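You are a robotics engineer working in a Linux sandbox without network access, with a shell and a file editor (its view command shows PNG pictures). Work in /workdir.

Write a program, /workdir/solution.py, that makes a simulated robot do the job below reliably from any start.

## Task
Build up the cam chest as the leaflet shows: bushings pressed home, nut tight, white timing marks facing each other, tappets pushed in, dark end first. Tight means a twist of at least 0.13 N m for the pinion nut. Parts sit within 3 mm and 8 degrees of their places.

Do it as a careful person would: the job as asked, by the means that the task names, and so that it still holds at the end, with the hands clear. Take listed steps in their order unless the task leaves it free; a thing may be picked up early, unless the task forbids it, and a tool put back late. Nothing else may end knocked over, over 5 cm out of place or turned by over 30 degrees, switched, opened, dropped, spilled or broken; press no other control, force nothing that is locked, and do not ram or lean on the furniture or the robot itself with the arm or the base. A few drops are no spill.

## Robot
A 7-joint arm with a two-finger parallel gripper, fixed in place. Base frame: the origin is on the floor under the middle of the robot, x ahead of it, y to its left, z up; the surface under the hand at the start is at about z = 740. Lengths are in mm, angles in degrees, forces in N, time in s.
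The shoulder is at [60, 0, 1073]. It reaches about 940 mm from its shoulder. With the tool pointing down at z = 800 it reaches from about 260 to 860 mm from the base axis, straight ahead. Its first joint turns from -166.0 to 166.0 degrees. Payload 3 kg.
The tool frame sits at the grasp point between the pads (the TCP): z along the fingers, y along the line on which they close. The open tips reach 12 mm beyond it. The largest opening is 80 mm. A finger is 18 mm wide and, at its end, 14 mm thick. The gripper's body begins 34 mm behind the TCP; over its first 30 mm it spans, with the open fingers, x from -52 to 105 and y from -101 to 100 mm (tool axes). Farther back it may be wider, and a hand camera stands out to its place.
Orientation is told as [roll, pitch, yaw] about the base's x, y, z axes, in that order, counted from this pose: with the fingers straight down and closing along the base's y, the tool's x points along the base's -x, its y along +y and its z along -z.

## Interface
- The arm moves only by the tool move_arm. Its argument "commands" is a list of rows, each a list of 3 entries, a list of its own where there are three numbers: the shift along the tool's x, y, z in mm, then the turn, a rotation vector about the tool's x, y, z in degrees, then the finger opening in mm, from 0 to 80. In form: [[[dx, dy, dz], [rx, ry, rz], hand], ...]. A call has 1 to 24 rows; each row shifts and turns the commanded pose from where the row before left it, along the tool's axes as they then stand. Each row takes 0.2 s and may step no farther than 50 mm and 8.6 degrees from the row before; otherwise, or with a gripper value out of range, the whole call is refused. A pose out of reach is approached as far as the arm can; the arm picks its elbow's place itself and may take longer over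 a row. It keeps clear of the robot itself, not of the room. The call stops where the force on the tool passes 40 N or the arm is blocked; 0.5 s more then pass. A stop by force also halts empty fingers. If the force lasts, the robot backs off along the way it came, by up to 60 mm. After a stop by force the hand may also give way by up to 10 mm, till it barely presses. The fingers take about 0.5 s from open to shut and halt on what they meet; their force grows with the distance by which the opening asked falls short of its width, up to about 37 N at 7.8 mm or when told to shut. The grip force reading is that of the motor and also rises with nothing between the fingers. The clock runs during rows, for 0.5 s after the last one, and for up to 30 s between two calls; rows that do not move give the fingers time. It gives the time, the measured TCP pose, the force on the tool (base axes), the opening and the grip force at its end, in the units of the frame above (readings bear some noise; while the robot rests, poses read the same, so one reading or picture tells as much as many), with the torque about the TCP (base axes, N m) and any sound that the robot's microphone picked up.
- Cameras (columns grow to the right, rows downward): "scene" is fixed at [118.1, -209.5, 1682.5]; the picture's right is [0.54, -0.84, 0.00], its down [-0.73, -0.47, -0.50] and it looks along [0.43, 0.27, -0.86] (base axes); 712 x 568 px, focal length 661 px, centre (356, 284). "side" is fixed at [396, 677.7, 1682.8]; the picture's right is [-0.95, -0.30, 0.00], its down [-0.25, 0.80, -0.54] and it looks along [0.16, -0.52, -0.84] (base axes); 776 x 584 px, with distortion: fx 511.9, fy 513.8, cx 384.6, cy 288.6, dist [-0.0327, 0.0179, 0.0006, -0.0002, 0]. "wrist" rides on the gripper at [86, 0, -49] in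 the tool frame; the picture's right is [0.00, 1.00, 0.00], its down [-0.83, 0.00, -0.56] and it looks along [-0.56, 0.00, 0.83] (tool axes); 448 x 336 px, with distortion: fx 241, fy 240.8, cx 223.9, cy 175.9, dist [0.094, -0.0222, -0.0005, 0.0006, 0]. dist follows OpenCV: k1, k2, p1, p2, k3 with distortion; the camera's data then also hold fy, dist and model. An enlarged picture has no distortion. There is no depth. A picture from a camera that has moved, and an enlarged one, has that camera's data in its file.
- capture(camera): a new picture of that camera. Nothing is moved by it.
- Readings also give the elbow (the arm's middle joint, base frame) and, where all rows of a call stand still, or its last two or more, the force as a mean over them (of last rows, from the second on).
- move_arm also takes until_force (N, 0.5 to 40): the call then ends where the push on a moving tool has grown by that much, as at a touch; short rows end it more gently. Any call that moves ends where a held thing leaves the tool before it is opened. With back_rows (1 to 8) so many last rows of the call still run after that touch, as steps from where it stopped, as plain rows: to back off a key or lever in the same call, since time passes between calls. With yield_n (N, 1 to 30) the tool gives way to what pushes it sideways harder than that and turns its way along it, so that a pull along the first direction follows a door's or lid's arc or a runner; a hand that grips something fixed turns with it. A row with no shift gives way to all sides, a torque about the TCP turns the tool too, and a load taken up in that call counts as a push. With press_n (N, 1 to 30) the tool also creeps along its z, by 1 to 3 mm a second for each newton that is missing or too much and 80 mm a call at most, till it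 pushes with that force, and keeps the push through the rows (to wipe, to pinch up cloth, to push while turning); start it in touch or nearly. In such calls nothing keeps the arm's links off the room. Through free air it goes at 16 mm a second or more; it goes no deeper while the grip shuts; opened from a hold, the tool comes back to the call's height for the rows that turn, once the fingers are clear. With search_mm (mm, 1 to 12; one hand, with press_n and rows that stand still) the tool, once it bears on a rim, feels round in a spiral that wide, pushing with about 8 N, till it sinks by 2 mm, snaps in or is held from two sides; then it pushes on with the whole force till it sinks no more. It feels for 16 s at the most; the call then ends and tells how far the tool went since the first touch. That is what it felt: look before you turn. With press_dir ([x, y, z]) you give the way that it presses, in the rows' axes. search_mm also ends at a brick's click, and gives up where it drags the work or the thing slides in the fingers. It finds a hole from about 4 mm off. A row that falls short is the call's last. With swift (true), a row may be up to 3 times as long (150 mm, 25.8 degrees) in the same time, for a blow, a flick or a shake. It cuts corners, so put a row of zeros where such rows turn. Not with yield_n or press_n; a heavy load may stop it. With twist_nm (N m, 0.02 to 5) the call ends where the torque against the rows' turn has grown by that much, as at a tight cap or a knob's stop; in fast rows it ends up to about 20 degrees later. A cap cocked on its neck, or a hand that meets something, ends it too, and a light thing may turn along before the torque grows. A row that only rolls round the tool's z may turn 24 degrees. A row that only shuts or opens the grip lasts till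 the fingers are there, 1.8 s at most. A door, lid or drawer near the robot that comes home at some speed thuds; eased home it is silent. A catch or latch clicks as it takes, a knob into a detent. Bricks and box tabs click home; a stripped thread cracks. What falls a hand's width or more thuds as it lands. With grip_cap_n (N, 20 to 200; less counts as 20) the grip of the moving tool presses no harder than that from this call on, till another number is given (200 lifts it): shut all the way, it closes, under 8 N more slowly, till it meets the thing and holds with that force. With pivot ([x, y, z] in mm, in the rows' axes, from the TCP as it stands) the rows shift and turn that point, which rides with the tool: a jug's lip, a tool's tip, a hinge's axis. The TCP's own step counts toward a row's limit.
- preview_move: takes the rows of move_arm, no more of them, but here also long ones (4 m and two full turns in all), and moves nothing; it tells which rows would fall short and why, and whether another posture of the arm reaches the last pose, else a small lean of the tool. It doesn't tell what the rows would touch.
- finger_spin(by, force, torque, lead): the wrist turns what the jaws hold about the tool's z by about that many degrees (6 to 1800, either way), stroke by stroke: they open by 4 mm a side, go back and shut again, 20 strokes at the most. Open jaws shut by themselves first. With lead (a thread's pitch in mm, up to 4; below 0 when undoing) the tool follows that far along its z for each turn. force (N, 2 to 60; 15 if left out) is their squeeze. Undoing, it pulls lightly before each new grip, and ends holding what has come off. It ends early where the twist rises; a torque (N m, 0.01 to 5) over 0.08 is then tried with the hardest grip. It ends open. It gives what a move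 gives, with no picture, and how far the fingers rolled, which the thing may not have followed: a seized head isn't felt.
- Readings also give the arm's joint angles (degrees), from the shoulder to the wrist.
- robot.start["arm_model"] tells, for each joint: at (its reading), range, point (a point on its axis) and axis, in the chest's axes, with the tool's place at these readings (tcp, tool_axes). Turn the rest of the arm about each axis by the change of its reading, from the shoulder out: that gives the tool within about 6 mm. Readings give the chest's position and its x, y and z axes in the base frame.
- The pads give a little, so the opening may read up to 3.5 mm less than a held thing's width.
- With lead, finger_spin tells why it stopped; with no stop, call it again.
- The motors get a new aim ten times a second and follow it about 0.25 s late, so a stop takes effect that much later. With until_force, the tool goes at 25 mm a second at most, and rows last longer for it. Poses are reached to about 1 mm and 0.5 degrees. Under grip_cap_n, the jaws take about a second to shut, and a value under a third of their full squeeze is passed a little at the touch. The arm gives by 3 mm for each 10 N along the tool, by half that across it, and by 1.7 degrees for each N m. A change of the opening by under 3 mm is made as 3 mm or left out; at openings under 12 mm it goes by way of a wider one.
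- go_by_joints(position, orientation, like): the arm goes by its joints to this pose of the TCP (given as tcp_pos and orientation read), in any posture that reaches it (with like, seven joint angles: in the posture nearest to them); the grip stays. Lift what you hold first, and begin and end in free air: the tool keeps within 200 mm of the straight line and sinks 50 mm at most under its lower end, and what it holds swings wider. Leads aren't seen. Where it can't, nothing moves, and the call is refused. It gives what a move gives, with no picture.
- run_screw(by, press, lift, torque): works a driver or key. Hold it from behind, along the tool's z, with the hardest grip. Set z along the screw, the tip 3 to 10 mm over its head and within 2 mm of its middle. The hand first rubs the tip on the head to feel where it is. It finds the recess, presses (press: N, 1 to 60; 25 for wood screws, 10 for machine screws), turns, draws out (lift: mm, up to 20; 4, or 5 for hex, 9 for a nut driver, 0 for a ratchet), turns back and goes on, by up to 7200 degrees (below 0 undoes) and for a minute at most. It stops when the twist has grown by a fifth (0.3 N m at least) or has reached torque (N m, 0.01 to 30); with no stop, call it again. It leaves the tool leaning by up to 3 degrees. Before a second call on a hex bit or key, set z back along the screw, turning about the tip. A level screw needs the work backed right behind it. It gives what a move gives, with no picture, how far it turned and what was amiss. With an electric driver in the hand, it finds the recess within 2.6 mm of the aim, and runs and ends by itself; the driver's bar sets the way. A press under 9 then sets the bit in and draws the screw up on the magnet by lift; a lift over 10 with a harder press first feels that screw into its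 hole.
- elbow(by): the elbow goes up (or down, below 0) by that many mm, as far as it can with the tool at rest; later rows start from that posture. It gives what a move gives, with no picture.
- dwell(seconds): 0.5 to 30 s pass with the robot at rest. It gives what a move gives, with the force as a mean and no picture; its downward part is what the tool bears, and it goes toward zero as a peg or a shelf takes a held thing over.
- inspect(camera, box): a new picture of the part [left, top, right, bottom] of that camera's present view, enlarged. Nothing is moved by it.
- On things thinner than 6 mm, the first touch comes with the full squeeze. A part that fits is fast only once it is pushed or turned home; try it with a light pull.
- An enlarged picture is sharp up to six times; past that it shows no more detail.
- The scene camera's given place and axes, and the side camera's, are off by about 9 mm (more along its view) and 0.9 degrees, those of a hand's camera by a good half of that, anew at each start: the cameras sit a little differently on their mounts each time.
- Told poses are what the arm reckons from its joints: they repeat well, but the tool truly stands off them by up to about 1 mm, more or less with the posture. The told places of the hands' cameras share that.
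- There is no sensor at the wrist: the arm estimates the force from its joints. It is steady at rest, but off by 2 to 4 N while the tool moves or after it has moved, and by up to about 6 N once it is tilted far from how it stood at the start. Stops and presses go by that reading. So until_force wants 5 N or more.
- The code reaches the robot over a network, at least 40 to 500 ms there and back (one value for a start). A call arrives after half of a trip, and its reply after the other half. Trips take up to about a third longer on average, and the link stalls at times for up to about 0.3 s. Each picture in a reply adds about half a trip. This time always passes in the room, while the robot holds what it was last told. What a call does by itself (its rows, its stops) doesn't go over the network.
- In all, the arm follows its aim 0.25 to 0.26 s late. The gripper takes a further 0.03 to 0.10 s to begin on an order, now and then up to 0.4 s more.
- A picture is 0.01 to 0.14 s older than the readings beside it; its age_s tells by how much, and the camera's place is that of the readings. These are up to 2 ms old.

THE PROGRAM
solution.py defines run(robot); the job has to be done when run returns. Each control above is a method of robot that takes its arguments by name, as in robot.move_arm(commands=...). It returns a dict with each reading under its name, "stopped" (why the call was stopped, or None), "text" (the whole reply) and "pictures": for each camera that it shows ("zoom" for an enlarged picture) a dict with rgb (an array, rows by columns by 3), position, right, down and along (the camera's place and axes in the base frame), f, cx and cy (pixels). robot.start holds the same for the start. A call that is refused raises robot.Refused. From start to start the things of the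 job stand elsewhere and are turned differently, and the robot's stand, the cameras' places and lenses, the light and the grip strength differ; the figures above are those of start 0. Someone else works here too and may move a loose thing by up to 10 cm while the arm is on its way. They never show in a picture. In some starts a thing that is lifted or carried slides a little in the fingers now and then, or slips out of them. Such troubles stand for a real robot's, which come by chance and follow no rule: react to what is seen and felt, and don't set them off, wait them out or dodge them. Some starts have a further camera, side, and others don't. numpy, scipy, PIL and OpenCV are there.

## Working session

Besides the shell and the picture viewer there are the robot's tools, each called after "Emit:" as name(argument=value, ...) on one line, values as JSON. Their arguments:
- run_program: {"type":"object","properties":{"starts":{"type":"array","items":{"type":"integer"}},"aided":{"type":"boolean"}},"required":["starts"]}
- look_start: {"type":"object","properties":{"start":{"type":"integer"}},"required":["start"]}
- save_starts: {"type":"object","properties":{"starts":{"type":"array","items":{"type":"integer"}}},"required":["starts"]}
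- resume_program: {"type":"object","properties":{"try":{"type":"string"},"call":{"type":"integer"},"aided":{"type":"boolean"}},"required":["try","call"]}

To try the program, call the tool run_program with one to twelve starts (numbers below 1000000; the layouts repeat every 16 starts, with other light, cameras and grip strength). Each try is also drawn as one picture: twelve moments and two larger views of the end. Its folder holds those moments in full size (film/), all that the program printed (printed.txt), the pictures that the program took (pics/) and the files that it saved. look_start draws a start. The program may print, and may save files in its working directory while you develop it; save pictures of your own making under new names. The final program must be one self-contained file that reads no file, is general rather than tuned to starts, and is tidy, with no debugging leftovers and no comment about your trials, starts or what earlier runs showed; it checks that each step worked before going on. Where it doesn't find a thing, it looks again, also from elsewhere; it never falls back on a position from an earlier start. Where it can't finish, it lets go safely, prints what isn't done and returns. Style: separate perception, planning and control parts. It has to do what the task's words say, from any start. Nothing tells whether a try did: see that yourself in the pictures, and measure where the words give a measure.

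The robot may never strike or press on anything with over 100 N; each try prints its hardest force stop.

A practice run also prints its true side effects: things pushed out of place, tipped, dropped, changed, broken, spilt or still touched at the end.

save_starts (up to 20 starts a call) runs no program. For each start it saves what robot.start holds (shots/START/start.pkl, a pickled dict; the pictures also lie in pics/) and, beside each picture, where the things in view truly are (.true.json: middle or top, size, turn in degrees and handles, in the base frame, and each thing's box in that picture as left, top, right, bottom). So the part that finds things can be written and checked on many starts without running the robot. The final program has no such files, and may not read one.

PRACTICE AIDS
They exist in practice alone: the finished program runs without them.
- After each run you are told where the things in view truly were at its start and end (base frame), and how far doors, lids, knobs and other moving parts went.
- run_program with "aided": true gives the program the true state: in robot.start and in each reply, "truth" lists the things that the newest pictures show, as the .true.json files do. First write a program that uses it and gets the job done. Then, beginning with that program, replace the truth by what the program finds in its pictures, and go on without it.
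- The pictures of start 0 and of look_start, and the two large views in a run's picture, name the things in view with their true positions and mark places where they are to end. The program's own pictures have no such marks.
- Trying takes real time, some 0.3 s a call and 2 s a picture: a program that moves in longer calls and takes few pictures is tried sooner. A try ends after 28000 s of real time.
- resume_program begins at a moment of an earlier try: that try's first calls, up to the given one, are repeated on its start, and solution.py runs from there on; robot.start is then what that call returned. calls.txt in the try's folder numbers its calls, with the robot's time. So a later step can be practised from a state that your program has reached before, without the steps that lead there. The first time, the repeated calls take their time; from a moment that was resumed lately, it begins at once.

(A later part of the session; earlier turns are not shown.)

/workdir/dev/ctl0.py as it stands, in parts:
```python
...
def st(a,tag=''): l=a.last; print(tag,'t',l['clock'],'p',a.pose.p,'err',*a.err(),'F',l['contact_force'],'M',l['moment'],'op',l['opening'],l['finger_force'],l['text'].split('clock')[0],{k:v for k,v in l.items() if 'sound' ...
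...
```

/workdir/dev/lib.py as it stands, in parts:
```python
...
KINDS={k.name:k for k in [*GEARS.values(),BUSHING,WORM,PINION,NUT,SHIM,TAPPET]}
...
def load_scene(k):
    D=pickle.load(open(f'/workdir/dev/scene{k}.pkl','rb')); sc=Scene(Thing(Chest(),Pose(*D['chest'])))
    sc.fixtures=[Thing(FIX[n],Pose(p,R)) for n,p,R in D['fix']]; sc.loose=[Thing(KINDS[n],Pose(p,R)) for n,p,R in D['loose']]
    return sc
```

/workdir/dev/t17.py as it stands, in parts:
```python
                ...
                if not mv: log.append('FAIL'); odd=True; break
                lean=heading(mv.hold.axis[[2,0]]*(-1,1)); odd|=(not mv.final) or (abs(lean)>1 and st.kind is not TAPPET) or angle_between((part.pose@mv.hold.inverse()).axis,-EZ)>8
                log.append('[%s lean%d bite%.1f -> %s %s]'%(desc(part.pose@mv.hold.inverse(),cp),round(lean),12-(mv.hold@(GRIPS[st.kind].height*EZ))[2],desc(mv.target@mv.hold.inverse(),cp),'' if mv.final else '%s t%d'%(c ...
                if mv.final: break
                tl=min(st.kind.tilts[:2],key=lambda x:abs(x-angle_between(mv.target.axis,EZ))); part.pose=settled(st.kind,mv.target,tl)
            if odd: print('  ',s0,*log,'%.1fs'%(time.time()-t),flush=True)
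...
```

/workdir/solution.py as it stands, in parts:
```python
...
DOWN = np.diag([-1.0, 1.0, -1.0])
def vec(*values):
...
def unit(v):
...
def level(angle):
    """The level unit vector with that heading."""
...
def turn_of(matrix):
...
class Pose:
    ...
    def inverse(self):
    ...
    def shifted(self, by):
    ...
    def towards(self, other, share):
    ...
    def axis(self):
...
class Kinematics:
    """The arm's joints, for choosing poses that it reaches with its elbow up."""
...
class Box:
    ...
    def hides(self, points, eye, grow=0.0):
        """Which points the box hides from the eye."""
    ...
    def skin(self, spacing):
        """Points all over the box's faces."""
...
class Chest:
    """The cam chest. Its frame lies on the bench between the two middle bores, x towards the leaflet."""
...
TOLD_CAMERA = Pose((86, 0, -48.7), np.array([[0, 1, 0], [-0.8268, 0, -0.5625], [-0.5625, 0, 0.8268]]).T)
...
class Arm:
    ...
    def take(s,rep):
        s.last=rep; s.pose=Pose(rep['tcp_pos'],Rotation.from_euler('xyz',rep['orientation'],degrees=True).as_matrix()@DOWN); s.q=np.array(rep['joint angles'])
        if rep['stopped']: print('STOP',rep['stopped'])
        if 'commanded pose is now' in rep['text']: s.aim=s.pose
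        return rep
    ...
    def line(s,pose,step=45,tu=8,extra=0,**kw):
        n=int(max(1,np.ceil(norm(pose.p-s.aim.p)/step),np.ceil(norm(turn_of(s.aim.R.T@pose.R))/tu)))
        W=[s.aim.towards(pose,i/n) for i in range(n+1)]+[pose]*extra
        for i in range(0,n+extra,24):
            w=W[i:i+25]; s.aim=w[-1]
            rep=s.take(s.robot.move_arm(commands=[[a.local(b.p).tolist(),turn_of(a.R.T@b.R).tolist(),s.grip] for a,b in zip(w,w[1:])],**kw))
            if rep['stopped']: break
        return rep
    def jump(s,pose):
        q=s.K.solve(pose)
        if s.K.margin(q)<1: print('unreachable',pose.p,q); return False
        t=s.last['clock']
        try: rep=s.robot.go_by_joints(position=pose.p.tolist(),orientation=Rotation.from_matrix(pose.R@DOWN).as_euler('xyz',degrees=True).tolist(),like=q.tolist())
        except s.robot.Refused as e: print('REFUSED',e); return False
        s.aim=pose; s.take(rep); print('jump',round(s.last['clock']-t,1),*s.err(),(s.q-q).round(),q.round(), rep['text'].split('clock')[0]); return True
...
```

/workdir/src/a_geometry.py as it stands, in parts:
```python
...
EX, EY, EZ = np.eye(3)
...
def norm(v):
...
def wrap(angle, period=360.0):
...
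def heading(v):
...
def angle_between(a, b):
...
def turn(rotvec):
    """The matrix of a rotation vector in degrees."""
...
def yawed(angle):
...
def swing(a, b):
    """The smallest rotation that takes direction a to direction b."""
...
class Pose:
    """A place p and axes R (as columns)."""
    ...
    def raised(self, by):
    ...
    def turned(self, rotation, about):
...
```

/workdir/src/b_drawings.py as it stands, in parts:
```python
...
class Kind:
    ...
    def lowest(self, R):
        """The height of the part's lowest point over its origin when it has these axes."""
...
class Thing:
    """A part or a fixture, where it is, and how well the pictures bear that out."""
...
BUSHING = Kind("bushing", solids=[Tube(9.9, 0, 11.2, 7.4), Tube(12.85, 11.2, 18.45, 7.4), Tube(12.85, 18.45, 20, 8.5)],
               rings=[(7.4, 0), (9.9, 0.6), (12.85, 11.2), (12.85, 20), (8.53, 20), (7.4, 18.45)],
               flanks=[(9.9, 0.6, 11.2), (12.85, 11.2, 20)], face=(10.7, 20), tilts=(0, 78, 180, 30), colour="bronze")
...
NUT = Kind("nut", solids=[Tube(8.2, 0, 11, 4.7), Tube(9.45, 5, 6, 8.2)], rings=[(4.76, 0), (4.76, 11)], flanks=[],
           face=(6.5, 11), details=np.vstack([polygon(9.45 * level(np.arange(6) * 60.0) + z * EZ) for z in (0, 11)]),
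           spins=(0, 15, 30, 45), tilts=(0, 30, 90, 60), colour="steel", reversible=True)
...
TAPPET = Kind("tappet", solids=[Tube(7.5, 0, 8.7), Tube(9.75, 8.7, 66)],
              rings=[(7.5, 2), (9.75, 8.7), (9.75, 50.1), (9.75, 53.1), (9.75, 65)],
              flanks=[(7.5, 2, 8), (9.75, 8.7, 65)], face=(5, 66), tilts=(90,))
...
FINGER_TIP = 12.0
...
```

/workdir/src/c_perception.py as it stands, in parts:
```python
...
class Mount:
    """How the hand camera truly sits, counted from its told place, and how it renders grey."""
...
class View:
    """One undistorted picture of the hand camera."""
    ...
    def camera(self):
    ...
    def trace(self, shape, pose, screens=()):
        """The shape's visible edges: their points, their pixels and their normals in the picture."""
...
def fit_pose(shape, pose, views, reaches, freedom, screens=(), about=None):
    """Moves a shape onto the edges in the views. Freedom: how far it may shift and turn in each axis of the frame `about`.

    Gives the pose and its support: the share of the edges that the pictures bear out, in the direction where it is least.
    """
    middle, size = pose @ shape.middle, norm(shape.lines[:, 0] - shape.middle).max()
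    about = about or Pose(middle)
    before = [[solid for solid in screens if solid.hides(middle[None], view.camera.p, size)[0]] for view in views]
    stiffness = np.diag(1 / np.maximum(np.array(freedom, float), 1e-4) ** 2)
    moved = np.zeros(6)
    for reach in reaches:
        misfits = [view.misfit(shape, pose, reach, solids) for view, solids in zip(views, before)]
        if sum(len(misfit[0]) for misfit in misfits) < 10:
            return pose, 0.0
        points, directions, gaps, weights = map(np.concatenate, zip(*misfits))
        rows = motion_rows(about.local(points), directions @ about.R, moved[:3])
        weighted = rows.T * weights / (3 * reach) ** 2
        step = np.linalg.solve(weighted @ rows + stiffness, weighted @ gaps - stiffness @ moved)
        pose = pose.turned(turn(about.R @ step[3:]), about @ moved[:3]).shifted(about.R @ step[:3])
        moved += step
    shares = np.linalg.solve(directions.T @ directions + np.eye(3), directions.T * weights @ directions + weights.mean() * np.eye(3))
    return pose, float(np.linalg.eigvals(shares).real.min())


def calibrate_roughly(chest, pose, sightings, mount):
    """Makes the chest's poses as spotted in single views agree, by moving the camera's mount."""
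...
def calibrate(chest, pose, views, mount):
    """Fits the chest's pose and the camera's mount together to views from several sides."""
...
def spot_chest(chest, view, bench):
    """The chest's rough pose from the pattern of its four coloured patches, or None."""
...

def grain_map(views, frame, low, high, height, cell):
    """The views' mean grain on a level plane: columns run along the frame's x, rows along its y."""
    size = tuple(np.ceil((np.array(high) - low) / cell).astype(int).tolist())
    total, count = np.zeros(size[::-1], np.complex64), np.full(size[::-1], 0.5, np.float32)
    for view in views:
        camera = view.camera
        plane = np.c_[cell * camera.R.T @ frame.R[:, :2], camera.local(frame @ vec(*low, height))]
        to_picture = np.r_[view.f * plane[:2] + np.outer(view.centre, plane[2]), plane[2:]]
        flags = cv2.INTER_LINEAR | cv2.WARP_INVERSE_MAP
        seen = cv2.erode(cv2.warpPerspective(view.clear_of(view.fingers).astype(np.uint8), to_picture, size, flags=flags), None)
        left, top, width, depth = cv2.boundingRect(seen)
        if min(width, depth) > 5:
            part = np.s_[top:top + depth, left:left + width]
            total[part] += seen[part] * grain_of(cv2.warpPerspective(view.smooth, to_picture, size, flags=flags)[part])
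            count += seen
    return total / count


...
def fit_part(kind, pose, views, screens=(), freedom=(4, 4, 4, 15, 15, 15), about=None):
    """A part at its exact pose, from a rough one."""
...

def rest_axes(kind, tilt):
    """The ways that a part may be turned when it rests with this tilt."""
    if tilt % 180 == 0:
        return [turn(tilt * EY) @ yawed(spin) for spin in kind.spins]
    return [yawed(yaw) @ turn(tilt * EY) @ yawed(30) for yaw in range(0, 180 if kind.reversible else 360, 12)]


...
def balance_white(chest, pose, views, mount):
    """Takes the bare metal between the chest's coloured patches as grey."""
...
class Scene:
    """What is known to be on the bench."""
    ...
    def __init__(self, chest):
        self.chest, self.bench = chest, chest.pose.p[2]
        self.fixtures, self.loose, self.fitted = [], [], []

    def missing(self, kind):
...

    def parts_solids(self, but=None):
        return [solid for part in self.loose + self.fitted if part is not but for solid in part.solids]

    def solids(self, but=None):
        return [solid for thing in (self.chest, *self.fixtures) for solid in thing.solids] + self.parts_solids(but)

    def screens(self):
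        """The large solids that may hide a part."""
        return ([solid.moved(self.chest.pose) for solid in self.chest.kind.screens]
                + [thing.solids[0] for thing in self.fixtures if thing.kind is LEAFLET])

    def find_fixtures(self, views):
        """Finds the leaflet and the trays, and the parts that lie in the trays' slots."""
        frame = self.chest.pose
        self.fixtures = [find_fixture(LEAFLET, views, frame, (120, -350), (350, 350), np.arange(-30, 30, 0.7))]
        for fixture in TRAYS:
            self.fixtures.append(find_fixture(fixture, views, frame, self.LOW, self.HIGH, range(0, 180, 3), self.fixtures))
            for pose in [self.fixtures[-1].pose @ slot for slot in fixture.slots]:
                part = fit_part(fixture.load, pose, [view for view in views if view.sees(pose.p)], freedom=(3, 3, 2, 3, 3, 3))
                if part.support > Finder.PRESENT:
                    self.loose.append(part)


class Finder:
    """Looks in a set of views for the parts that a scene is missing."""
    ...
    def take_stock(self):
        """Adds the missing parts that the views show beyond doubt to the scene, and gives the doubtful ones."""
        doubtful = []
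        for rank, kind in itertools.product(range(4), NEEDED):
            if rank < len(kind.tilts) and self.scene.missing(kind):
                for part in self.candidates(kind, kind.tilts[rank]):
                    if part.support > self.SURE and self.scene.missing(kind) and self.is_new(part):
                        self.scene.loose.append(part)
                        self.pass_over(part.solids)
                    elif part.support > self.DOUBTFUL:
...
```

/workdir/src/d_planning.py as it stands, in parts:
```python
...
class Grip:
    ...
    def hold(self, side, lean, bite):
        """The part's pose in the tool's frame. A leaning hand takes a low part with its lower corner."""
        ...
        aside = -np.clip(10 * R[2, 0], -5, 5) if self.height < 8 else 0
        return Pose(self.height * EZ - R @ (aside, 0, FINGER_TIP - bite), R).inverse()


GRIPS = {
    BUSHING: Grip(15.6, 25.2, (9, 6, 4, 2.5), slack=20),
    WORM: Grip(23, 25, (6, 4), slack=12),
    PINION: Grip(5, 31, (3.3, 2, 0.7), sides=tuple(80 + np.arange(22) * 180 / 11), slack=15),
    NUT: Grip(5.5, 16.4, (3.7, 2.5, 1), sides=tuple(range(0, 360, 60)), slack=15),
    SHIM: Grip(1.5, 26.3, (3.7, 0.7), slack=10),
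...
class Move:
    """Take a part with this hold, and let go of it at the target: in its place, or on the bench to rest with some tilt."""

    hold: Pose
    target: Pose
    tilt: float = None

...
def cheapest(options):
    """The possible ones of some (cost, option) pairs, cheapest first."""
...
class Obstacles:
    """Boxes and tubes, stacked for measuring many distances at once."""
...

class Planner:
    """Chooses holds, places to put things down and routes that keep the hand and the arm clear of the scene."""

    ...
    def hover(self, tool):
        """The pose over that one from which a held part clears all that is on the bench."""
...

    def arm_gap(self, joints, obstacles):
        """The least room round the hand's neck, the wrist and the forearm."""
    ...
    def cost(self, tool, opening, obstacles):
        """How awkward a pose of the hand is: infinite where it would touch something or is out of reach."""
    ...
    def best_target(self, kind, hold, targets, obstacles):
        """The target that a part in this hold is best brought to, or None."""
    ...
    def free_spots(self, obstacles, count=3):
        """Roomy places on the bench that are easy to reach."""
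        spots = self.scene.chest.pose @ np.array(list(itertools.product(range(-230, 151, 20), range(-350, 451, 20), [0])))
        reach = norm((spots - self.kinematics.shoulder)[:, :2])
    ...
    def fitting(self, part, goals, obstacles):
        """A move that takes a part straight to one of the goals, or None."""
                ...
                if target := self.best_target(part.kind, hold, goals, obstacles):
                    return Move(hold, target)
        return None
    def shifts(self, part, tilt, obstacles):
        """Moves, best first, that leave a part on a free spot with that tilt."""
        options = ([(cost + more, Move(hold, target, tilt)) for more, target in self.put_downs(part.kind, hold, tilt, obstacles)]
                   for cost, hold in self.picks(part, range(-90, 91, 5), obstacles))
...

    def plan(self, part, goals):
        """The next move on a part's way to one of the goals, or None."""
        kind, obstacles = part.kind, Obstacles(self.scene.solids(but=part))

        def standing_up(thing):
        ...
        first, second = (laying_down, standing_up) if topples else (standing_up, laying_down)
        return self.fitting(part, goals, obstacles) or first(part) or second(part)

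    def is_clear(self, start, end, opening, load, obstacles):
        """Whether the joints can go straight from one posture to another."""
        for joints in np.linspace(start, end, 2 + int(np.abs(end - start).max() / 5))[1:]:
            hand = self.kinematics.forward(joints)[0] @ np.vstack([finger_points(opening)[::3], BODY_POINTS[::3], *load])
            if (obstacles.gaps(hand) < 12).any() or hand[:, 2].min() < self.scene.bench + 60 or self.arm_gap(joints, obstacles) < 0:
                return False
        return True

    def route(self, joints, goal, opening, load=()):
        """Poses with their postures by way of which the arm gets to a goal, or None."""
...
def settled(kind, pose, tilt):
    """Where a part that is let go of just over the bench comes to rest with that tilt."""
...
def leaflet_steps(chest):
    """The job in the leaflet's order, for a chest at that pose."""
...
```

```bash
cd /workdir; python3 - <<'E'
s=open('src/d_planning.py').read()
s=s.replace("sides=tuple(range(0, 360, 60)), slack=15","sides=tuple(range(0, 360, 15)), slack=15")
s=s.replace('''    def plan(self, part, goals):
        """The next move on a part's way to one of the goals, or None."""
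        kind, obstacles = part.kind, Obstacles(self.scene.solids(but=part))
''','''    def next_move(self, part, goals, ignored=None):
        """The next move on a part's way to one of the goals, or None."""
        kind, obstacles = part.kind, Obstacles(self.scene.solids(but=(part, ignored)))
''')
s=s.replace('''        return self.fitting(part, goals, obstacles) or first(part) or second(part)
''','''        return self.fitting(part, goals, obstacles) or first(part) or second(part)

    def plan(self, part, goals):
        """The part's next move, else a move that takes a neighbour out of its way, else None."""
        if move := self.next_move(part, goals):
            return move
        for other in sorted(self.scene.loose, key=lambda other: norm(other.middle - part.middle))[1:4]:
            if self.next_move(part, goals, ignored=other) and (move := self.next_move(other, [])):
                return move
        return None
''')
s=s.replace("return Move(hold, target)","return Move(part, hold, target)").replace("Move(hold, target, tilt)","Move(part, hold, target, tilt)")
s=s.replace('''    hold: Pose
    target: Pose
    tilt''','''    part: Thing
    hold: Pose
    target: Pose
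    tilt''')
open('src/d_planning.py','w').write(s)
s=open('src/c_perception.py').read()
s=s.replace("def parts_solids(self, but=None):","def parts_solids(self, but=()):").replace("if part is not but for","if part not in but for").replace("def solids(self, but=None):","def solids(self, but=()):")
s=s.replace('''    def screens(self):
''','''    def at_rest(self, part):
        """A fitted pose made square to the bench if it nearly is, and kept out of it."""
        pose, tilt = part.pose, angle_between(part.pose.axis, EZ)
        if abs(wrap(tilt, 90)) < 5:
            square = yawed(heading(pose.axis)) @ turn((tilt - wrap(tilt, 90)) * EY) @ EZ
            pose = pose.turned(swing(pose.axis, square), pose @ (part.kind.face[1] * EZ))
        return Thing(part.kind, pose.raised(max(0, self.bench - pose.p[2] - part.kind.lowest(pose.R))), part.support)

    def screens(self):
''')
s=s.replace("                    self.loose.append(part)","                    self.loose.append(self.at_rest(part))").replace("self.scene.loose.append(part)","self.scene.loose.append(self.scene.at_rest(part))")
open('src/c_perception.py','w').write(s)
s=open('dev/lib.py').read()
s=s.replace("sc.loose=[Thing(KINDS[n],Pose(p,R)) for","sc.loose=[sc.at_rest(Thing(KINDS[n],Pose(p,R))) for"); open('dev/lib.py','w').write(s)
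s=open('dev/t17.py').read()
s=s.replace("                lean=heading","                if mv.part is not part: log.append('MOVE '+mv.part.kind.name); odd=True; mv.part.pose=settled(mv.part.kind,mv.target,mv.tilt); continue\n                lean=heading").replace("tl=min(st.kind.tilts[:2],key=lambda x:abs(x-angle_between(mv.target.axis,EZ)))","tl=mv.tilt"); open('dev/t17.py','w').write(s)
E
cd dev; export OMP_NUM_THREADS=1; (timeout 500 python3 -u t17.py 0 1 2 3 4 5 6 7 > /tmp/a.txt 2>&1 &) ; timeout 500 python3 -u t17.py 8 9 10 11 12 13 14 15 > /tmp/b.txt 2>&1; sleep 25; cat /tmp/a.txt /tmp/b.txt
```

```text
== 0
   red bushing at [140.  43.  12.] tilt 76 r670 [tilt16 yaw9 lean-60 bite9.0 -> tilt17 yaw-89 [-230. -340.] t78] [tilt22 yaw90 lean55 bite9.0 -> tilt45 yaw-89 [-230. -352.] t10] [tilt0 yaw11 lean0 bite2.5 -> tilt0 yaw-29 ] 6.3s
   green bushing at [235. 395.  10.] tilt 0 r886 MOVE green cam gear [tilt40 yaw-155 lean40 bite4.0 -> tilt40 yaw-89 [-230. -350.] t0] [tilt0 yaw75 lean0 bite2.5 -> tilt0 yaw9 ] 54.7s
   blue cam gear at [-124.  215.   24.] tilt 59 r487 [tilt59 yaw139 lean0 bite9.5 -> tilt0 yaw172 ] 0.1s
   total 66
== 1
   pinion at [ 224. -299.    5.] tilt 0 r794 [tilt4 yaw49 lean-5 bite3.3 -> tilt4 yaw150 [-190.  230.] t0] [tilt0 yaw133 lean0 bite3.3 -> tilt0 yaw-18 ] 2.4s
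   red cam gear at [214. 323.  36.] tilt 0 r810 [tilt19 yaw-159 lean20 bite7.0 -> tilt19 yaw-104 ] 0.9s
   total 9
== 2
   green bushing at [156. 398.  10.] tilt 0 r822 [tilt9 yaw-151 lean10 bite9.0 -> tilt9 yaw0 [-230.  450.] t0] [tilt0 yaw6 lean0 bite2.5 -> tilt0 yaw5 ] 11.2s
   pinion at [ 263. -223.    5.] tilt 0 r798 [tilt4 yaw41 lean-5 bite3.3 -> tilt4 yaw-179 [-230.  450.] t0] [tilt0 yaw0 lean0 bite3.3 -> tilt0 yaw-18 ] 2.1s
   nut at [ 127. -380.    9.] tilt 27 r717 [tilt27 yaw-86 lean0 bite3.7 -> tilt0 yaw130 ] 0.1s
   total 18
== 3
   yellow cam gear at [-110.   79.   25.] tilt 59 r422 [tilt10 yaw0 lean70 bite9.5 -> tilt9 yaw60 [-214.  437.] t59] [tilt30 yaw52 lean30 bite7.0 -> tilt30 yaw94 ] 2.7s
   green cam gear at [215. 376.  36.] tilt 0 r834 [tilt19 yaw-171 lean20 bite7.0 -> tilt19 yaw-6 ] 0.8s
   blue cam gear at [-228.   81.   36.] tilt 0 r308 [tilt19 yaw23 lean20 bite7.0 -> tilt19 yaw-130 ] 0.4s
   total 8
== 4
   red bushing at [-105.  357.   12.] tilt 76 r518 [tilt16 yaw30 lean60 bite9.0 -> tilt50 yaw104 [-230.  452.] t9] [tilt0 yaw-26 lean0 bite2.5 -> tilt0 yaw-22 ] 2.2s
   green cam gear at [176. 435.  36.] tilt 0 r801 [tilt19 yaw-163 lean20 bite7.0 -> tilt20 yaw-66 ] 0.6s
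   total 8
== 5
   blue bushing at [234. 429.  10.] tilt 0 r811 [tilt10 yaw-154 lean10 bite9.0 -> tilt9 yaw-89 [-230. -350.] t0] [tilt0 yaw71 lean0 bite2.5 -> tilt0 yaw27 ] 10.8s
   nut at [ 218. -264.    6.] tilt 0 r837 [tilt34 yaw-154 lean35 bite2.5 -> tilt35 yaw-119 [-230. -350.] t0] [tilt0 yaw-74 lean0 bite3.7 -> tilt0 yaw135 ] 2.7s
   total 18
== 6
== 8
   yellow bushing at [220. 327.  10.] tilt 0 r797 [tilt4 yaw-93 lean5 bite9.0 -> tilt4 yaw0 [-170.  450.] t0] [tilt0 yaw0 lean0 bite2.5 -> tilt0 yaw156 ] 5.7s
   green bushing at [187. 398.  10.] tilt 0 r797 [tilt4 yaw-146 lean5 bite9.0 -> tilt4 yaw0 [-170.  450.] t0] [tilt0 yaw8 lean0 bite2.5 -> tilt0 yaw2 ] 9.6s
   nut at [ 249. -326.    5.] tilt 0 r847 [tilt20 yaw160 lean20 bite2.5 -> tilt19 yaw-30 [-230. -350.] t0] [tilt0 yaw-75 lean0 bite3.7 -> tilt0 yaw135 ] 5.1s
   total 25
== 9
   nut at [ 177. -308.    6.] tilt 0 r823 [tilt14 yaw158 lean15 bite2.5 -> tilt14 yaw-89 [-230. -350.] t0] [tilt0 yaw-119 lean0 bite3.7 -> tilt0 yaw135 ] 4.9s
   yellow cam gear at [-103.  194.   25.] tilt 59 r421 [tilt10 yaw2 lean70 bite9.5 -> tilt10 yaw-59 [-214. -377.] t59] [tilt29 yaw-59 lean30 bite7.0 -> tilt30 yaw169 ] 3.2s
   red cam gear at [ 75. 162.  33.] tilt 36 r595 [tilt12 yaw48 lean30 bite7.0 -> tilt29 yaw165 ] 0.4s
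   red tappet at [ -37. -181.   27.] tilt 90 r574 FAIL 3.8s
   total 17
== 10
   yellow cam gear at [114. 169.  25.] tilt 59 r649 [tilt29 yaw10 lean-30 bite7.0 -> tilt29 yaw143 ] 0.2s
   total 5
== 11
   yellow bushing at [276. 194.  10.] tilt 0 r824 [tilt49 yaw136 lean50 bite4.0 -> tilt49 yaw120 [-230.  410.] t0] [tilt0 yaw-11 lean0 bite2.5 -> tilt0 yaw-175 ] 3.9s
   worm at [ 130. -151.   13.] tilt 90 r663 FAIL 1.6s
   pinion at [ 249. -375.    6.] tilt 0 r846 [tilt35 yaw-159 lean35 bite2.0 -> tilt35 yaw90 [-230.  410.] t0] [tilt0 yaw-8 lean0 bite3.3 -> tilt0 yaw96 ] 3.9s
   red cam gear at [-36. 174.  35.] tilt 30 r521 [tilt30 yaw96 lean0 bite9.5 -> tilt0 yaw-157 ] 0.4s
   green cam gear at [-222.   40.   36.] tilt 0 r304 [tilt19 yaw6 lean20 bite7.0 -> tilt20 yaw-16 ] 0.5s
   total 14
== 12
   nut at [-127. -154.    5.] tilt 0 r456 [tilt40 yaw-150 lean40 bite2.5 -> tilt39 yaw-119 [-230. -350.] t0] [tilt0 yaw15 lean0 bite3.7 -> tilt0 yaw135 ] 2.5s
   total 8
== 13
   yellow bushing at [211. 153.  10.] tilt 0 r740 [tilt10 yaw67 lean10 bite9.0 -> tilt9 yaw60 [-190.  310.] t0] [tilt0 yaw39 lean0 bite2.5 -> tilt0 yaw156 ] 4.2s
   pinion at [132. -93.   5.] tilt 0 r662 [tilt14 yaw2 lean15 bite2.0 -> tilt14 yaw-59 [-230. -350.] t0] [tilt0 yaw-125 lean0 bite3.3 -> tilt0 yaw-67 ] 1.8s
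   nut at [ 202. -364.    6.] tilt 0 r822 [tilt14 yaw17 lean-15 bite2.5 -> tilt14 yaw90 [-230. -350.] t0] [tilt0 yaw-134 lean0 bite3.7 -> tilt0 yaw135 ] 2.6s
   blue cam gear at [-100.  -36.   25.] tilt 59 r424 [tilt59 yaw-120 lean0 bite9.5 -> tilt0 yaw12 ] 0.1s
   total 13
== 14
   pinion at [ 253. -290.    5.] tilt 0 r804 [tilt10 yaw131 lean10 bite3.3 -> tilt9 yaw89 [-230.  430.] t0] [tilt0 yaw171 lean0 bite3.3 -> tilt0 yaw-1 ] 4.3s
   nut at [ 265. -240.    6.] tilt 0 r804 [tilt4 yaw144 lean5 bite3.7 -> tilt4 yaw89 [-230.  430.] t0] [tilt0 yaw164 lean0 bite3.7 -> tilt0 yaw135 ] 3.0s
   red cam gear at [115. 186.  25.] tilt 59 r685 [tilt18 yaw-99 lean75 bite9.5 -> tilt14 yaw59 [-214.  377.] t60] [tilt30 yaw52 lean30 bite7.0 -> tilt30 yaw-161 ] 2.0s
   blue cam gear at [-114. -122.   24.] tilt 59 r410 [tilt20 yaw-2 lean40 bite7.0 -> tilt39 yaw89 ] 0.4s
   total 14
== 15
   blue bushing at [131. 422.  10.] tilt 180 r760 FAIL 2.6s
   worm at [ 135. -408.   13.] tilt 90 r787 [tilt20 yaw-95 lean70 bite6.0 -> tilt57 yaw150 [-233.  352.] t11] [tilt0 yaw44 lean0 bite6.0 -> tilt0 yaw134 ] 1.1s
   green cam gear at [104. 214.  24.] tilt 59 r651 [tilt29 yaw-173 lean30 bite7.0 -> tilt29 yaw-79 ] 0.2s
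   total 8
```

```bash
cd /workdir
cat > src/e_control.py <<'E'


# ======================================================================================
# Control
# ======================================================================================

class Mishap(Exception):
    """Something didn't go as planned."""


class Lost(Mishap):
    """A part isn't where it should be: it has to be looked for round that place."""

    def __init__(self, message, place):
        super().__init__(message)
        self.place = place


class Arm:
    """The robot's controls, in terms of poses. Each move starts from the measured pose and so makes up for the last one's error."""

    def __init__(self, robot):
        self.robot, self.reading = robot, robot.start
        self.lens, self.mount = robot.start["pictures"]["wrist"], Mount()
        self.asked_opening = 80.0

    @property
    def pose(self):
        return Pose(self.reading["tcp_pos"], Rotation.from_euler("xyz", self.reading["orientation"], degrees=True).as_matrix() @ DOWN)

    @property
    def joints(self):
        return np.array(self.reading["joint angles"], float)

    @property
    def opening(self):
        return self.reading["opening"]

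    def call(self, control, **arguments):
        """Works a control. False if the call was stopped."""
        try:
            self.reading = getattr(self.robot, control)(**arguments)
        except self.robot.Refused as refusal:
            raise Mishap(f"the robot refused a move: {refusal}") from None
        return not self.reading["stopped"]

    def follow(self, poses, **guards):
        rows = [[a.local(b.p).tolist(), turn_of(a.R.T @ b.R).tolist(), self.asked_opening]
                for a, b in itertools.pairwise([self.pose, *poses])]
        return all(self.call("move_arm", commands=rows[i:i + 24], **guards) for i in range(0, len(rows), 24))

    def line(self, goal, step=30, **guards):
        """Goes straight to a pose, by rows of at most that many mm. False if it was stopped on the way."""
        here = self.pose
        count = int(max(norm(goal.p - here.p) / step, norm(turn_of(here.R.T @ goal.R)) / 6)) + 1
        return self.follow([here.towards(goal, (i + 1) / count) for i in range(count)], **guards)

    def feel(self, goal, step=3, force=7):
        """Goes slowly to a pose. False if it touched something first."""
        return self.line(goal, step, until_force=force)

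    def jump(self, pose, joints):
        orientation = Rotation.from_matrix(pose.R @ DOWN).as_euler("xyz", degrees=True)
        return self.call("go_by_joints", position=pose.p.tolist(), orientation=orientation.tolist(), like=joints.tolist())

    def set_opening(self, opening):
        if opening != self.asked_opening:
            self.asked_opening = float(opening)
            self.follow([self.pose])

    def zoom(self, pixel, factor):
        """An enlarged picture round that pixel of the hand camera."""
        size = vec(*self.lens["rgb"].shape[1::-1])
        half = size / 2 / factor
        middle = np.clip(pixel, half, size - half)
        reply = self.robot.inspect(camera="wrist", box=np.r_[middle - half, middle + half].tolist())
        return View(reply["pictures"]["zoom"], self.mount, self.opening)

    def view(self, point, width):
        """A picture that shows about so many mm round a point."""
        local = (self.pose @ TOLD_CAMERA @ self.mount.error).local(point)
        flat = cv2.projectPoints(local[None], np.zeros(3), np.zeros(3), np.eye(3), self.lens.get("dist"))[0].ravel()
        factor = self.lens["rgb"].shape[1] / self.lens["f"] * local[2] / width
        return self.zoom(vec(self.lens["cx"], self.lens["cy"]) + self.lens["f"] * flat, np.clip(factor, 1.15, 6))

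    def quarters(self):
        """The hand camera's whole view, in four enlarged pictures."""
        rows, columns = self.lens["rgb"].shape[:2]
        return [self.zoom(corner, 1.85) for corner in itertools.product((0, columns), (0, rows))]


class Worker:
    """Moves the arm about the scene."""

    def __init__(self, arm, planner):
        self.arm, self.planner, self.scene = arm, planner, planner.scene

    def travel(self, goal, load=()):
        """Goes through free air to a pose, with the elbow up."""
        route = self.planner.route(self.arm.joints, goal, round(self.arm.opening), load)
        if route is None:
            raise Mishap("no clear way to the next pose")
        if not all(self.arm.jump(pose, joints) for pose, joints in route):
            raise Mishap(f"stopped on the way: {self.arm.reading['stopped']}")

    def reaches(self, goal):
        try:
            self.travel(goal)
        except Mishap:
            return False
        return True


class Scout(Worker):
    """Carries the camera round the bench and keeps the scene up to date."""

    def find_chest(self):
        for station in self.planner.lookouts():
            if self.reaches(station):
                view = self.arm.zoom((0, 0), 1)
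                if pose := spot_chest(self.scene.chest.kind, view, self.scene.bench):
                    return pose
        raise Mishap("the cam chest can't be seen")

    def measure_chest(self):
        """Finds the chest's exact pose and the camera's mount. Gives the views that it took for this."""
        chest, mount = self.scene.chest, self.arm.mount
        chest.pose = self.find_chest()
        views, sightings = [], []
        for station in self.planner.chest_stations():
            if self.reaches(station):
                wide = self.arm.view(chest.pose @ vec(10, 0, 60), 500)
                sightings.append((wide, spot_chest(chest.kind, wide, self.scene.bench)))
                views += [self.arm.view(chest.pose @ vec(10, y, 60), 210) for y in (-60, 60)]
        rough = calibrate_roughly(chest.kind, chest.pose, [sighting for sighting in sightings if sighting[1]], mount)
        chest.pose, support = calibrate(chest.kind, rough, views, mount)
        if support < 0.5:
            raise Mishap("the cam chest can't be measured")
        balance_white(chest.kind, chest.pose, views, mount)
        return views

    def sweep_bench(self):
        return [view for station in self.planner.survey_stations() if self.reaches(station) for view in self.arm.quarters()]

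    def survey(self):
        chest = self.scene.chest
        close, views = self.measure_chest(), self.sweep_bench()
        chest.pose, _ = calibrate(chest.kind, chest.pose, close + views, self.arm.mount)
        self.scene.find_fixtures(views)
        self.take_stock(views)

    def look_round(self, place, wide=False):
        """Views of a place from three sides."""
        stations = (station for station in self.planner.stations_round(place, 280 if wide else 220) if self.reaches(station))
        return [view for _ in itertools.islice(stations, 3) for view in (self.arm.quarters() if wide else [self.arm.view(place, 170)])]

    def take_stock(self, views):
        """Looks for the missing parts in the views, and from close by where these leave a doubt."""
        visited = []
        for part in Finder(self.scene, views).take_stock():
            if self.scene.missing(part.kind) and len(visited) < 5 and all(norm(part.middle - place) > 30 for place in visited):
                visited.append(part.middle)
                Finder(self.scene, self.look_round(part.middle)).take_stock()

    def search(self, kind, place=None):
        """Looks for a missing part: round a place first, then all over the bench."""
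        missing = self.scene.missing(kind)
        for wide in (False, True):
            if place is not None and self.scene.missing(kind) == missing:
                self.take_stock(self.look_round(place, wide))
        if self.scene.missing(kind) == missing:
            self.take_stock(self.sweep_bench())


class Fitter(Worker):
    """Handles the parts. `held` is the part in the fingers, with its pose in the tool's frame."""

    held = None

    def close_up(self, part):
        return self.arm.view(part.middle, 45 + 1.7 * max(part.kind.length, 2 * part.kind.radius))

    def carry(self, goal):
        self.travel(goal, [solid.skin(10) for solid in self.held.solids])

    def rise(self):
        self.arm.line(self.planner.hover(self.arm.pose))

    def pick(self, move):
        """Takes a part, after a last look at it from above and from close by."""
        arm, part, grip = self.arm, move.part, GRIPS[move.part.kind]
        tool = part.pose @ move.hold.inverse()
        self.travel(self.planner.hover(tool))
        arm.set_opening(grip.opening)
        views = []
        for pose in (None, tool.raised(28)):
            if pose:
                arm.line(pose)
            views.append(self.close_up(part))
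            if not self.scene.still_there(part, views[-1]):
                self.scene.loose.remove(part)
                raise Lost(f"the {part.kind.name} isn't where it was", part.middle)
        seen = self.scene.refit(part, views)
        tool = tool.shifted(seen.pose @ (grip.height * EZ) - part.pose @ (grip.height * EZ))
        part.pose = seen.pose
        arm.feel(tool.raised(6), 5)
        arm.feel(tool)
        if norm(arm.pose.p - tool.p) > 2.5:
            raise Mishap(f"the fingers met something on the way to the {part.kind.name}")
        arm.set_opening(0)
        self.scene.loose.remove(part)
        if abs(arm.opening - grip.width) > 3.5:
            raise Lost(f"the fingers shut to {arm.opening} mm on the {part.kind.name}", part.middle)
        self.held = Thing(part.kind, grip.clamped(arm.pose.inverse() @ part.pose))
        arm.line(arm.pose.raised(22), 8)
        self.rise()
        self.check_hold()

    def check_hold(self):
        """Sees how the part sits in the fingers now."""
        arm, kind = self.arm, self.held.kind
        part = Thing(kind, arm.pose @ self.held.pose)
        if arm.opening < GRIPS[kind].width - 5:
            self.held = None
            raise Lost(f"the {kind.name} slipped out of the fingers", vec(*part.middle[:2], self.scene.bench + 10))
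        seen = sight_in_hand(part, self.close_up(part), Pose(part.pose @ (GRIPS[kind].height * EZ), arm.pose.R))
        if seen.support > Finder.PRESENT:
            self.held = Thing(kind, arm.pose.inverse() @ seen.pose)

    def release(self):
        self.arm.set_opening(GRIPS[self.held.kind].opening)
        self.held = None
        self.arm.line(self.arm.pose.raised(22), 8)

    def put_down(self, move):
        """Sets the held part on the bench."""
        self.carry(self.planner.hover(move.target @ self.held.pose.inverse()))
        self.check_hold()
        tool = move.target @ self.held.pose.inverse()
        self.arm.line(tool.raised(10))
        self.arm.feel(tool, 2)
        self.release()
        self.rise()

    def offer(self, step):
        """Brings the held part to the mouth of its place. Gives the tool's pose with the part at its goal."""
        arm, back = self.arm, (step.stroke - step.short + 3) * step.home.axis
        target = self.planner.best_target(step.kind, self.held.pose, [goal.raised(1.5) for goal in step.goals], Obstacles(self.scene.solids()))
        if target is None:
            raise Mishap(f"the {step.kind.name} sits badly in the fingers")
        target = target.raised(-1.5)
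        self.carry(self.planner.hover(target.shifted(back) @ self.held.pose.inverse()))
        self.check_hold()
        tool = target @ self.held.pose.inverse()
        arm.line(tool.shifted(back).raised(12))
        arm.line(tool.shifted(back).raised(4), 5)
        arm.line(tool.shifted(back), 5)
        return tool

    def slide_in(self, step):
        tool = self.offer(step)
        self.arm.feel(tool, 2.5, 8)
        left = (self.arm.pose.p - tool.p) @ step.home.axis
        print("left", left)
        self.close_up(Thing(step.kind, self.arm.pose @ self.held.pose))
        self.release()

    def press_bushing(self, step):
        arm = self.arm
        top = Pose(step.home @ ((BUSHING.length + FINGER_TIP) * EZ), arm.pose.R)
        arm.set_opening(12)
        arm.line(top.raised(2), 8)
        arm.feel(top.raised(-22), 1, 30)
        print("pressed", arm.pose.p - top.p)

    def screw_nut(self, step):
        arm = self.arm
        tool = self.offer(step)
        arm.feel(tool, 1, 6)
        print("left", arm.pose.p - tool.p)
        self.close_up(Thing(step.kind, self.arm.pose @ self.held.pose))
        for _ in range(4):
            arm.call("finger_spin", by=1800, torque=0.2, lead=1.25)
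            print("left", arm.pose.p - tool.p)
            self.close_up(Thing(step.kind, step.home))
            if arm.reading["stopped"] or "twist" in arm.reading["text"]:
                break
        self.release()

    def push_tappet(self, step):
        arm = self.arm
        end = Pose(step.home @ ((TAPPET.length + 9) * EZ), arm.pose.R).raised(7)
        start = end.shifted((step.short + 14) * step.home.axis)
        arm.line(start.raised(22))
        arm.set_opening(0)
        arm.feel(start, 5)
        arm.feel(end.shifted(-6 * step.home.axis), 1.2, 7)
        print("pushed", step.home.local(arm.pose.p) - step.home.local(end.p))
        arm.line(arm.pose.shifted(6 * step.home.axis))

    def fit(self, step):
        if step.kind is NUT:
            self.screw_nut(step)
        else:
            self.slide_in(step)
        if step.kind is BUSHING:
            self.press_bushing(step)
        if step.kind is TAPPET:
            self.push_tappet(step)
        self.rise()
        self.arm.set_opening(60)
        home = Thing(step.kind, step.home)
        seen = self.scene.refit(home, [self.close_up(home)])
        print("SEEN", step.name, step.home.local(seen.pose.p), turn_of(step.home.R.T @ seen.pose.R), seen.support)
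        self.scene.fitted.append(home)
E
cat > src/f_job.py <<'E'


# ======================================================================================
# The job
# ======================================================================================

BENCH_GUESS = 740.0


def do_step(step, scout, fitter):
    scene, planner = scout.scene, scout.planner
    for _ in range(6):
        if not any(part.kind is step.kind for part in scene.loose):
            scout.search(step.kind)
        parts = sorted((part for part in scene.loose if part.kind is step.kind), key=lambda part: norm(part.middle))
        move = next(filter(None, (planner.plan(part, step.goals) for part in parts)), None)
        if move is None:
            raise Mishap(f"no {step.kind.name} can be {'reached' if parts else 'found'}")
        try:
            fitter.pick(move)
            if move.final:
                return fitter.fit(step)
            fitter.put_down(move)
            scout.search(move.part.kind, move.target @ move.part.kind.middle)
        except Lost as lost:
            print(lost)
            fitter.arm.set_opening(GRIPS[move.part.kind].opening)
            fitter.rise()
            scout.search(move.part.kind, lost.place)
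    raise Mishap("too many tries")


def run(robot):
    arm, kinematics = Arm(robot), Kinematics(robot.start)
    planner = Planner(kinematics, Scene(guess_chest(robot.start["pictures"]["scene"], BENCH_GUESS)))
    scout, fitter = Scout(arm, planner), Fitter(arm, planner)
    scout.survey()
    for step in leaflet_steps(planner.scene.chest.pose):
        do_step(step, scout, fitter)
E
python3 - <<'E'
s=open('/workdir/src/c_perception.py').read()
s=s.replace('''def grain_map(''','''def guess_chest(overview, bench):
    """A first guess at the chest: on the bench where the fixed camera looks."""
    eye, gaze = np.array(overview["position"]), np.array(overview["along"])
    place = eye + gaze * (bench - eye[2]) / gaze[2]
    return Thing(Chest(), Pose(place, yawed(heading(place))))


def grain_map(''')
s=s.replace('''def rest_axes(''','''def sight_in_hand(part, view, pads):
    """A held part where a view shows it. It may have slid along the pads or turned between them."""
    def fit(pose, slide):
        return fit_part(part.kind, pose, [view], freedom=(slide, 0.15, 3, 0.5, 4, 4), about=pads)

    return fit(part.pose, 0.3)


def rest_axes(''')
s=s.replace('''        self.chest, self.bench = chest, chest.pose.p[2]
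        self.fixtures, self.loose, self.fitted = [], [], []
''','''        self.chest, self.fixtures, self.loose, self.fitted = chest, [], [], []

    @property
    def bench(self):
        return self.chest.pose.p[2]
''')
s=s.replace('''    def find_fixtures(self''','''    def refit(self, part, views):
        """A known part at the pose that fresh views give it."""
        screens = self.screens() + self.parts_solids(but=[part])
        return self.at_rest(fit_part(part.kind, part.pose, views, screens, (3, 3, 0.5, 2, 2, 6)))

    def still_there(self, part, view):
        seen = self.refit(part, [view])
        return seen.support > Finder.PRESENT and norm(seen.middle - part.middle) < 4

    def find_fixtures(self''')
open('/workdir/src/c_perception.py','w').write(s)

s=open('/workdir/src/d_planning.py').read()
s=s.replace('''FINGER_TIP - bite), R).inverse()
''','''FINGER_TIP - bite), R).inverse()

    def clamped(self, hold):
        """The hold once the pads have centred the part and squared it up."""
        contact = hold @ (self.height * EZ)
        return hold.turned(swing(hold.axis, unit(hold.axis * (1, 0, 1))), contact).shifted(-contact * EY)
''')
s=s.replace('''    def arm_gap(self''','''    def bearing(self, place):
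        return heading(place - self.kinematics.shoulder)

    def lookouts(self):
        """High poses from which to look for the chest, beginning where it is thought to be."""
        first = self.bearing(self.scene.chest.pose.p)
        middle = vec(*self.kinematics.shoulder[:2], self.scene.bench + 380)
        return [eye_at(middle + out * level(first + aside), first + aside, 12)
                for out in (400, 330) for aside in (0, -35, 35, -70, 70, -105, 105)]

    def chest_stations(self):
        chest = self.scene.chest.pose
        return [looking_at(chest @ vec(10, 0, 60), distance, chest.yaw + yaw, pitch)
                for yaw, pitch, distance in ((0, 30, 300), (-80, 0, 240), (0, 0, 200), (90, 0, 240), (170, 0, 220), (160, 28, 300))]

    def survey_stations(self):
        """Poses that show the whole bench. For its far half the hand turns so that the camera is outermost."""
        chest, stations = self.scene.chest.pose, []
        for far, places in ((True, (0, 170, 320, 460)), (False, (490, 340, 170, 0, -170, -340, -490)), (True, (-460, -320, -170))):
            for eye in chest @ [(90 if far else -130, y, 340) for y in places]:
                bearing = self.bearing(eye)
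                eye -= level(bearing) * max(0, norm((eye - self.kinematics.shoulder)[:2]) - (800 if far else 560))
                stations.append(eye_at(eye, bearing + 180, 30) if far else eye_at(eye, (bearing + chest.yaw) / 2, 24))
        return stations

    def stations_round(self, place, distance):
        """Poses with a clear view of a place, each from a side as unlike the earlier ones as can be."""
        obstacles, screens = Obstacles(self.scene.solids()), self.scene.screens()
        stations = [looking_at(place, distance + more, self.bearing(place) + yaw, pitch)
                    for yaw in range(-90, 200, 30) for pitch, more in ((0, 30), (15, 0), (34, 0), (55, 30))]
        stations = [station for _, station in cheapest((self.cost(station, 80, obstacles), station) for station in stations)
                    if not any(solid.hides(place[None], station @ TOLD_CAMERA.p)[0] for solid in screens)]
        sights = []
        while stations:
            station = max(stations, key=lambda s: min([45] + [angle_between(s.R @ TOLD_CAMERA.axis, sight) for sight in sights]))
            stations.remove(station)
            sights.append(station.R @ TOLD_CAMERA.axis)
            yield station

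    def arm_gap(self''')
s=s.replace('''class Planner:
''','''def eye_at(eye, yaw, pitch):
    """The tool's pose that puts the hand camera at that place."""
    R = yawed(yaw) @ turn(pitch * EY) @ DOWN
    return Pose(eye - R @ TOLD_CAMERA.p, R)


def looking_at(point, distance, yaw, pitch):
    pose = eye_at(point, yaw, pitch)
    return pose.shifted(-distance * pose.R @ TOLD_CAMERA.axis)


class Planner:
''')
s=s.replace("range(-230, 151, 20), range(-350, 451, 20)","range(-190, 151, 20), range(-330, 431, 20)")
open('/workdir/src/d_planning.py','w').write(s)
E
cat > dev/dbg.py <<'E'


# ---- dev wrapper ----
import sys, pickle, time, traceback, os
np.set_printoptions(suppress=True, precision=2, linewidth=170)
_LOG=[]; _N=[0,0]; _S={}
def _wrap(cls,name,fn):
    old=getattr(cls,name); setattr(cls,name,lambda *a,**k: fn(old,*a,**k))
def _call(old,s,control,**k):
    ok=old(s,control,**k); r=s.reading; _N[0]+=1
    extra={a:b for a,b in k.items() if a not in('commands','position','orientation','like')}
    txt=r['text'].split('clock')[0].strip()
    who='/'.join(f.name for f in traceback.extract_stack()[-8:-2] if f.name not in('<lambda>','<genexpr>','follow','line','run','do_step','_step','<listcomp>','jump') and not f.name.startswith('_'))
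    print('    #%d %.0fs'%(_N[0],r['clock']),who,extra or '',s.pose.p,'F',r['contact_force'],'op',r['opening'],r['finger_force'],txt[:330],*[f'{a}={b}' for a,b in r.items() if a not in _S['keys']])
    return ok
_wrap(Arm,'call',_call)
def _zoom(old,s,*a):
    v=old(s,*a); _N[0]+=1; v.n=len(_LOG)
    _LOG.append(dict(jpg=cv2.imencode('.png',v.rgb)[1],told=(v.told.p,v.told.R),f=v.f,centre=v.centre,p=s.pose.p,R=s.pose.R,opening=s.opening,call=_N[0])); return v
_wrap(Arm,'zoom',_zoom)
def _ov(tag,v,things):
    im=cv2.resize(v.rgb,None,fx=1.5,fy=1.5,interpolation=cv2.INTER_CUBIC)
    for t,col in zip(things,((0,255,255),(255,0,255))):
        for u,w in ((v.trace(t.kind,t.pose)[1]+.5)*1.5-.5).round().astype(int): im[w:w+2,u:u+2]=col
    cv2.putText(im,'%d %s %.2f'%(v.n,tag,things[0].support),(5,22),0,.7,(255,255,255),2); os.makedirs('ov',exist_ok=True); cv2.imwrite('ov/%03d_%s.jpg'%(v.n,tag),im[...,::-1])
_EV=[]
def _th(t): return (t.kind.name,t.pose.p,t.pose.R,t.support)
def _sc(s): return dict(chest=(s.chest.pose.p,s.chest.pose.R),fix=[_th(t) for t in s.fixtures],loose=[_th(t) for t in s.loose],fitted=[_th(t) for t in s.fitted])
def _refit(old,s,part,views):
    r=old(s,part,views); print('  refit',part.kind.name,[v.n for v in views],'d',r.middle-part.middle,turn_of(r.pose.R@part.pose.R.T).round(1),'sup %.2f'%r.support); _ov('refit',views[-1],[r])
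    _EV.append(dict(ev='refit',views=[v.n for v in views],part=_th(part),scene=_sc(s))); return r
_wrap(Scene,'refit',_refit)
_sih=sight_in_hand
def sight_in_hand(part,view,pads):
    r=_sih(part,view,pads); c=part.pose.local(pads.p); print('  inhand',part.kind.name,view.n,'d',pads.local(r.pose@c),(turn_of(r.pose.R@part.pose.R.T)@pads.R).round(1),'sup %.2f'%r.support); _ov('hand',view,[r])
    _EV.append(dict(ev='hand',views=[view.n],part=_th(part),pads=(pads.p,pads.R))); return r
def _d(sc,p): return '%s(%d,%d,%d t%d %.2f)'%(p.kind.name[:4],*sc.chest.pose.local(p.middle),angle_between(p.pose.axis,EZ),p.support)
def _stock(old,s):
    _EV.append(dict(ev='stock',views=[v.n for v in s.views],scene=_sc(s.scene)))
    n=len(s.scene.loose); t=time.process_time(); r=old(s); print('  stock',[v.n for v in s.views][:1],len(s.views),'%.0fs'%(time.process_time()-t),*[_d(s.scene,p) for p in s.scene.loose[n:]],'| doubt',*[_d(s.scene,p) for p in r if s.scene.missing(p.kind)][:4]); return r
_wrap(Finder,'take_stock',_stock)
def _plan(old,s,part,goals):
    t=time.process_time(); m=old(s,part,goals); _S['scene']=s.scene
    print('  plan',_d(s.scene,part),'%.0fs'%(time.process_time()-t),m and (m.part.kind.name,'picktilt %d'%angle_between((m.part.pose@m.hold.inverse()).axis,-EZ),'lean %d'%round(heading(m.hold.axis[[2,0]]*(-1,1))),'final' if m.final else ('stage',s.scene.chest.pose.local(m.target.p).round(),m.tilt))); return m
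_wrap(Planner,'plan',_plan)
_do=do_step
def do_step(step,*a):
    print('STEP',step.name,'cpu %.0f'%time.process_time()); return _do(step,*a)
def _init(old,s,robot): old(s,robot); _S['arm']=s
_wrap(Arm,'__init__',_init)
_run=run
def run(robot):
    real=sys.stdout; sys.stdout=open('out.txt','w',buffering=1); _S['keys']=set(robot.start)|{'truth'}; t=time.time()
    try: _run(robot); print('FINISHED')
    except Exception: traceback.print_exc(file=sys.stdout)
    a=_S['arm']; print('real %.0f cpu %.0f clock %.0f'%(time.time()-t,time.process_time(),a.reading['clock']))
    pickle.dump(dict(log=_LOG,ev=_EV,mount=(a.mount.error.p,a.mount.error.R),white=a.mount.white),open('log.pkl','wb')); sys.stdout=real
E
cat > build.sh <<'E'
#!/bin/bash
# build.sh [dev files...]  -> solution.py
cd /workdir; cat src/[a-f]_*.py "$@" > solution.py; python3 -m py_compile solution.py; rm -rf __pycache__
E
chmod +x build.sh; ./build.sh dev/dbg.py; python3 --version
```

```text
Python 3.13.15
```

Emit:
run_program(starts=[1], aided=true)

```text
start 1: the program ran to its end; ended at 981 s after 786 calls; force stops 0; side effects: none; picture: runs/010_start1/film.png
truly, at the start (base frame, mm): red cam gear middle [794.0, 343.0, 776.0], turned -145.0 degrees; yellow cam gear middle [556.0, 488.0, 776.0], turned -129.0 degrees; green cam gear middle [488.0, 51.0, 776.0], turned 120.0 degrees; blue cam gear middle [363.0, 390.0, 776.0], turned -128.0 degrees; oil pump worm middle [724.0, -41.0, 755.0], turned 129.0 degrees; pinion gear middle [804.0, -279.0, 745.0], turned -39.0 degrees; tappet middle [464.0, -180.0, 768.0], turned -104.0 degrees; brass shim middle [572.0, -202.0, 757.0], turned -101.0 degrees; tappet middle [452.0, -225.0, 768.0], turned -104.0 degrees;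 brass shim middle [563.0, -247.0, 757.0], turned -101.0 degrees; tappet middle [441.0, -269.0, 768.0], turned -104.0 degrees; brass shim middle [555.0, -292.0, 757.0], turned -101.0 degrees; tappet middle [429.0, -314.0, 768.0], turned -104.0 degrees; brass shim middle [546.0, -338.0, 757.0], turned -101.0 degrees; bronze bushing middle [432.0, 314.0, 750.0], turned -54.0 degrees; bronze bushing middle [668.0, 388.0, 758.0], turned 142.0 degrees
truly, at the end (base frame, mm): red cam gear middle [601.0, 99.0, 807.0], turned 42.0 degrees; yellow cam gear middle [580.0, 48.0, 807.0], turned -89.0 degrees; green cam gear middle [580.0, -8.0, 807.0], turned 72.0 degrees; blue cam gear middle [601.0, -59.0, 807.0], turned -167.0 degrees; oil pump worm middle [621.0, 40.0, 795.0], turned -72.0 degrees; pinion gear middle [621.0, 40.0, 816.0], turned -88.0 degrees; tappet middle [464.0, -180.0, 768.0], turned -104.0 degrees; brass shim middle [603.0, 99.0, 861.0], turned -101.0 degrees; tappet middle [452.0, -225.0, 768.0], turned -104.0 degrees; brass shim middle [595.0, 54.0, 861.0], turned -101.0 degrees; tappet middle [441.0, -269.0, 768.0], turned -104.0 degrees; brass shim middle [587.0, 8.0, 861.0], turned -101.0 degrees; tappet middle [429.0, -314.0, 768.0], turned -104.0 degrees; brass shim middle [579.0, -37.0, 861.0], turned -100.0 degrees; bronze bushing middle [580.0, 48.0, 778.0], turned 38.0 degrees; bronze bushing middle [580.0, -8.0, 778.0], turned 161.0 degrees
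```

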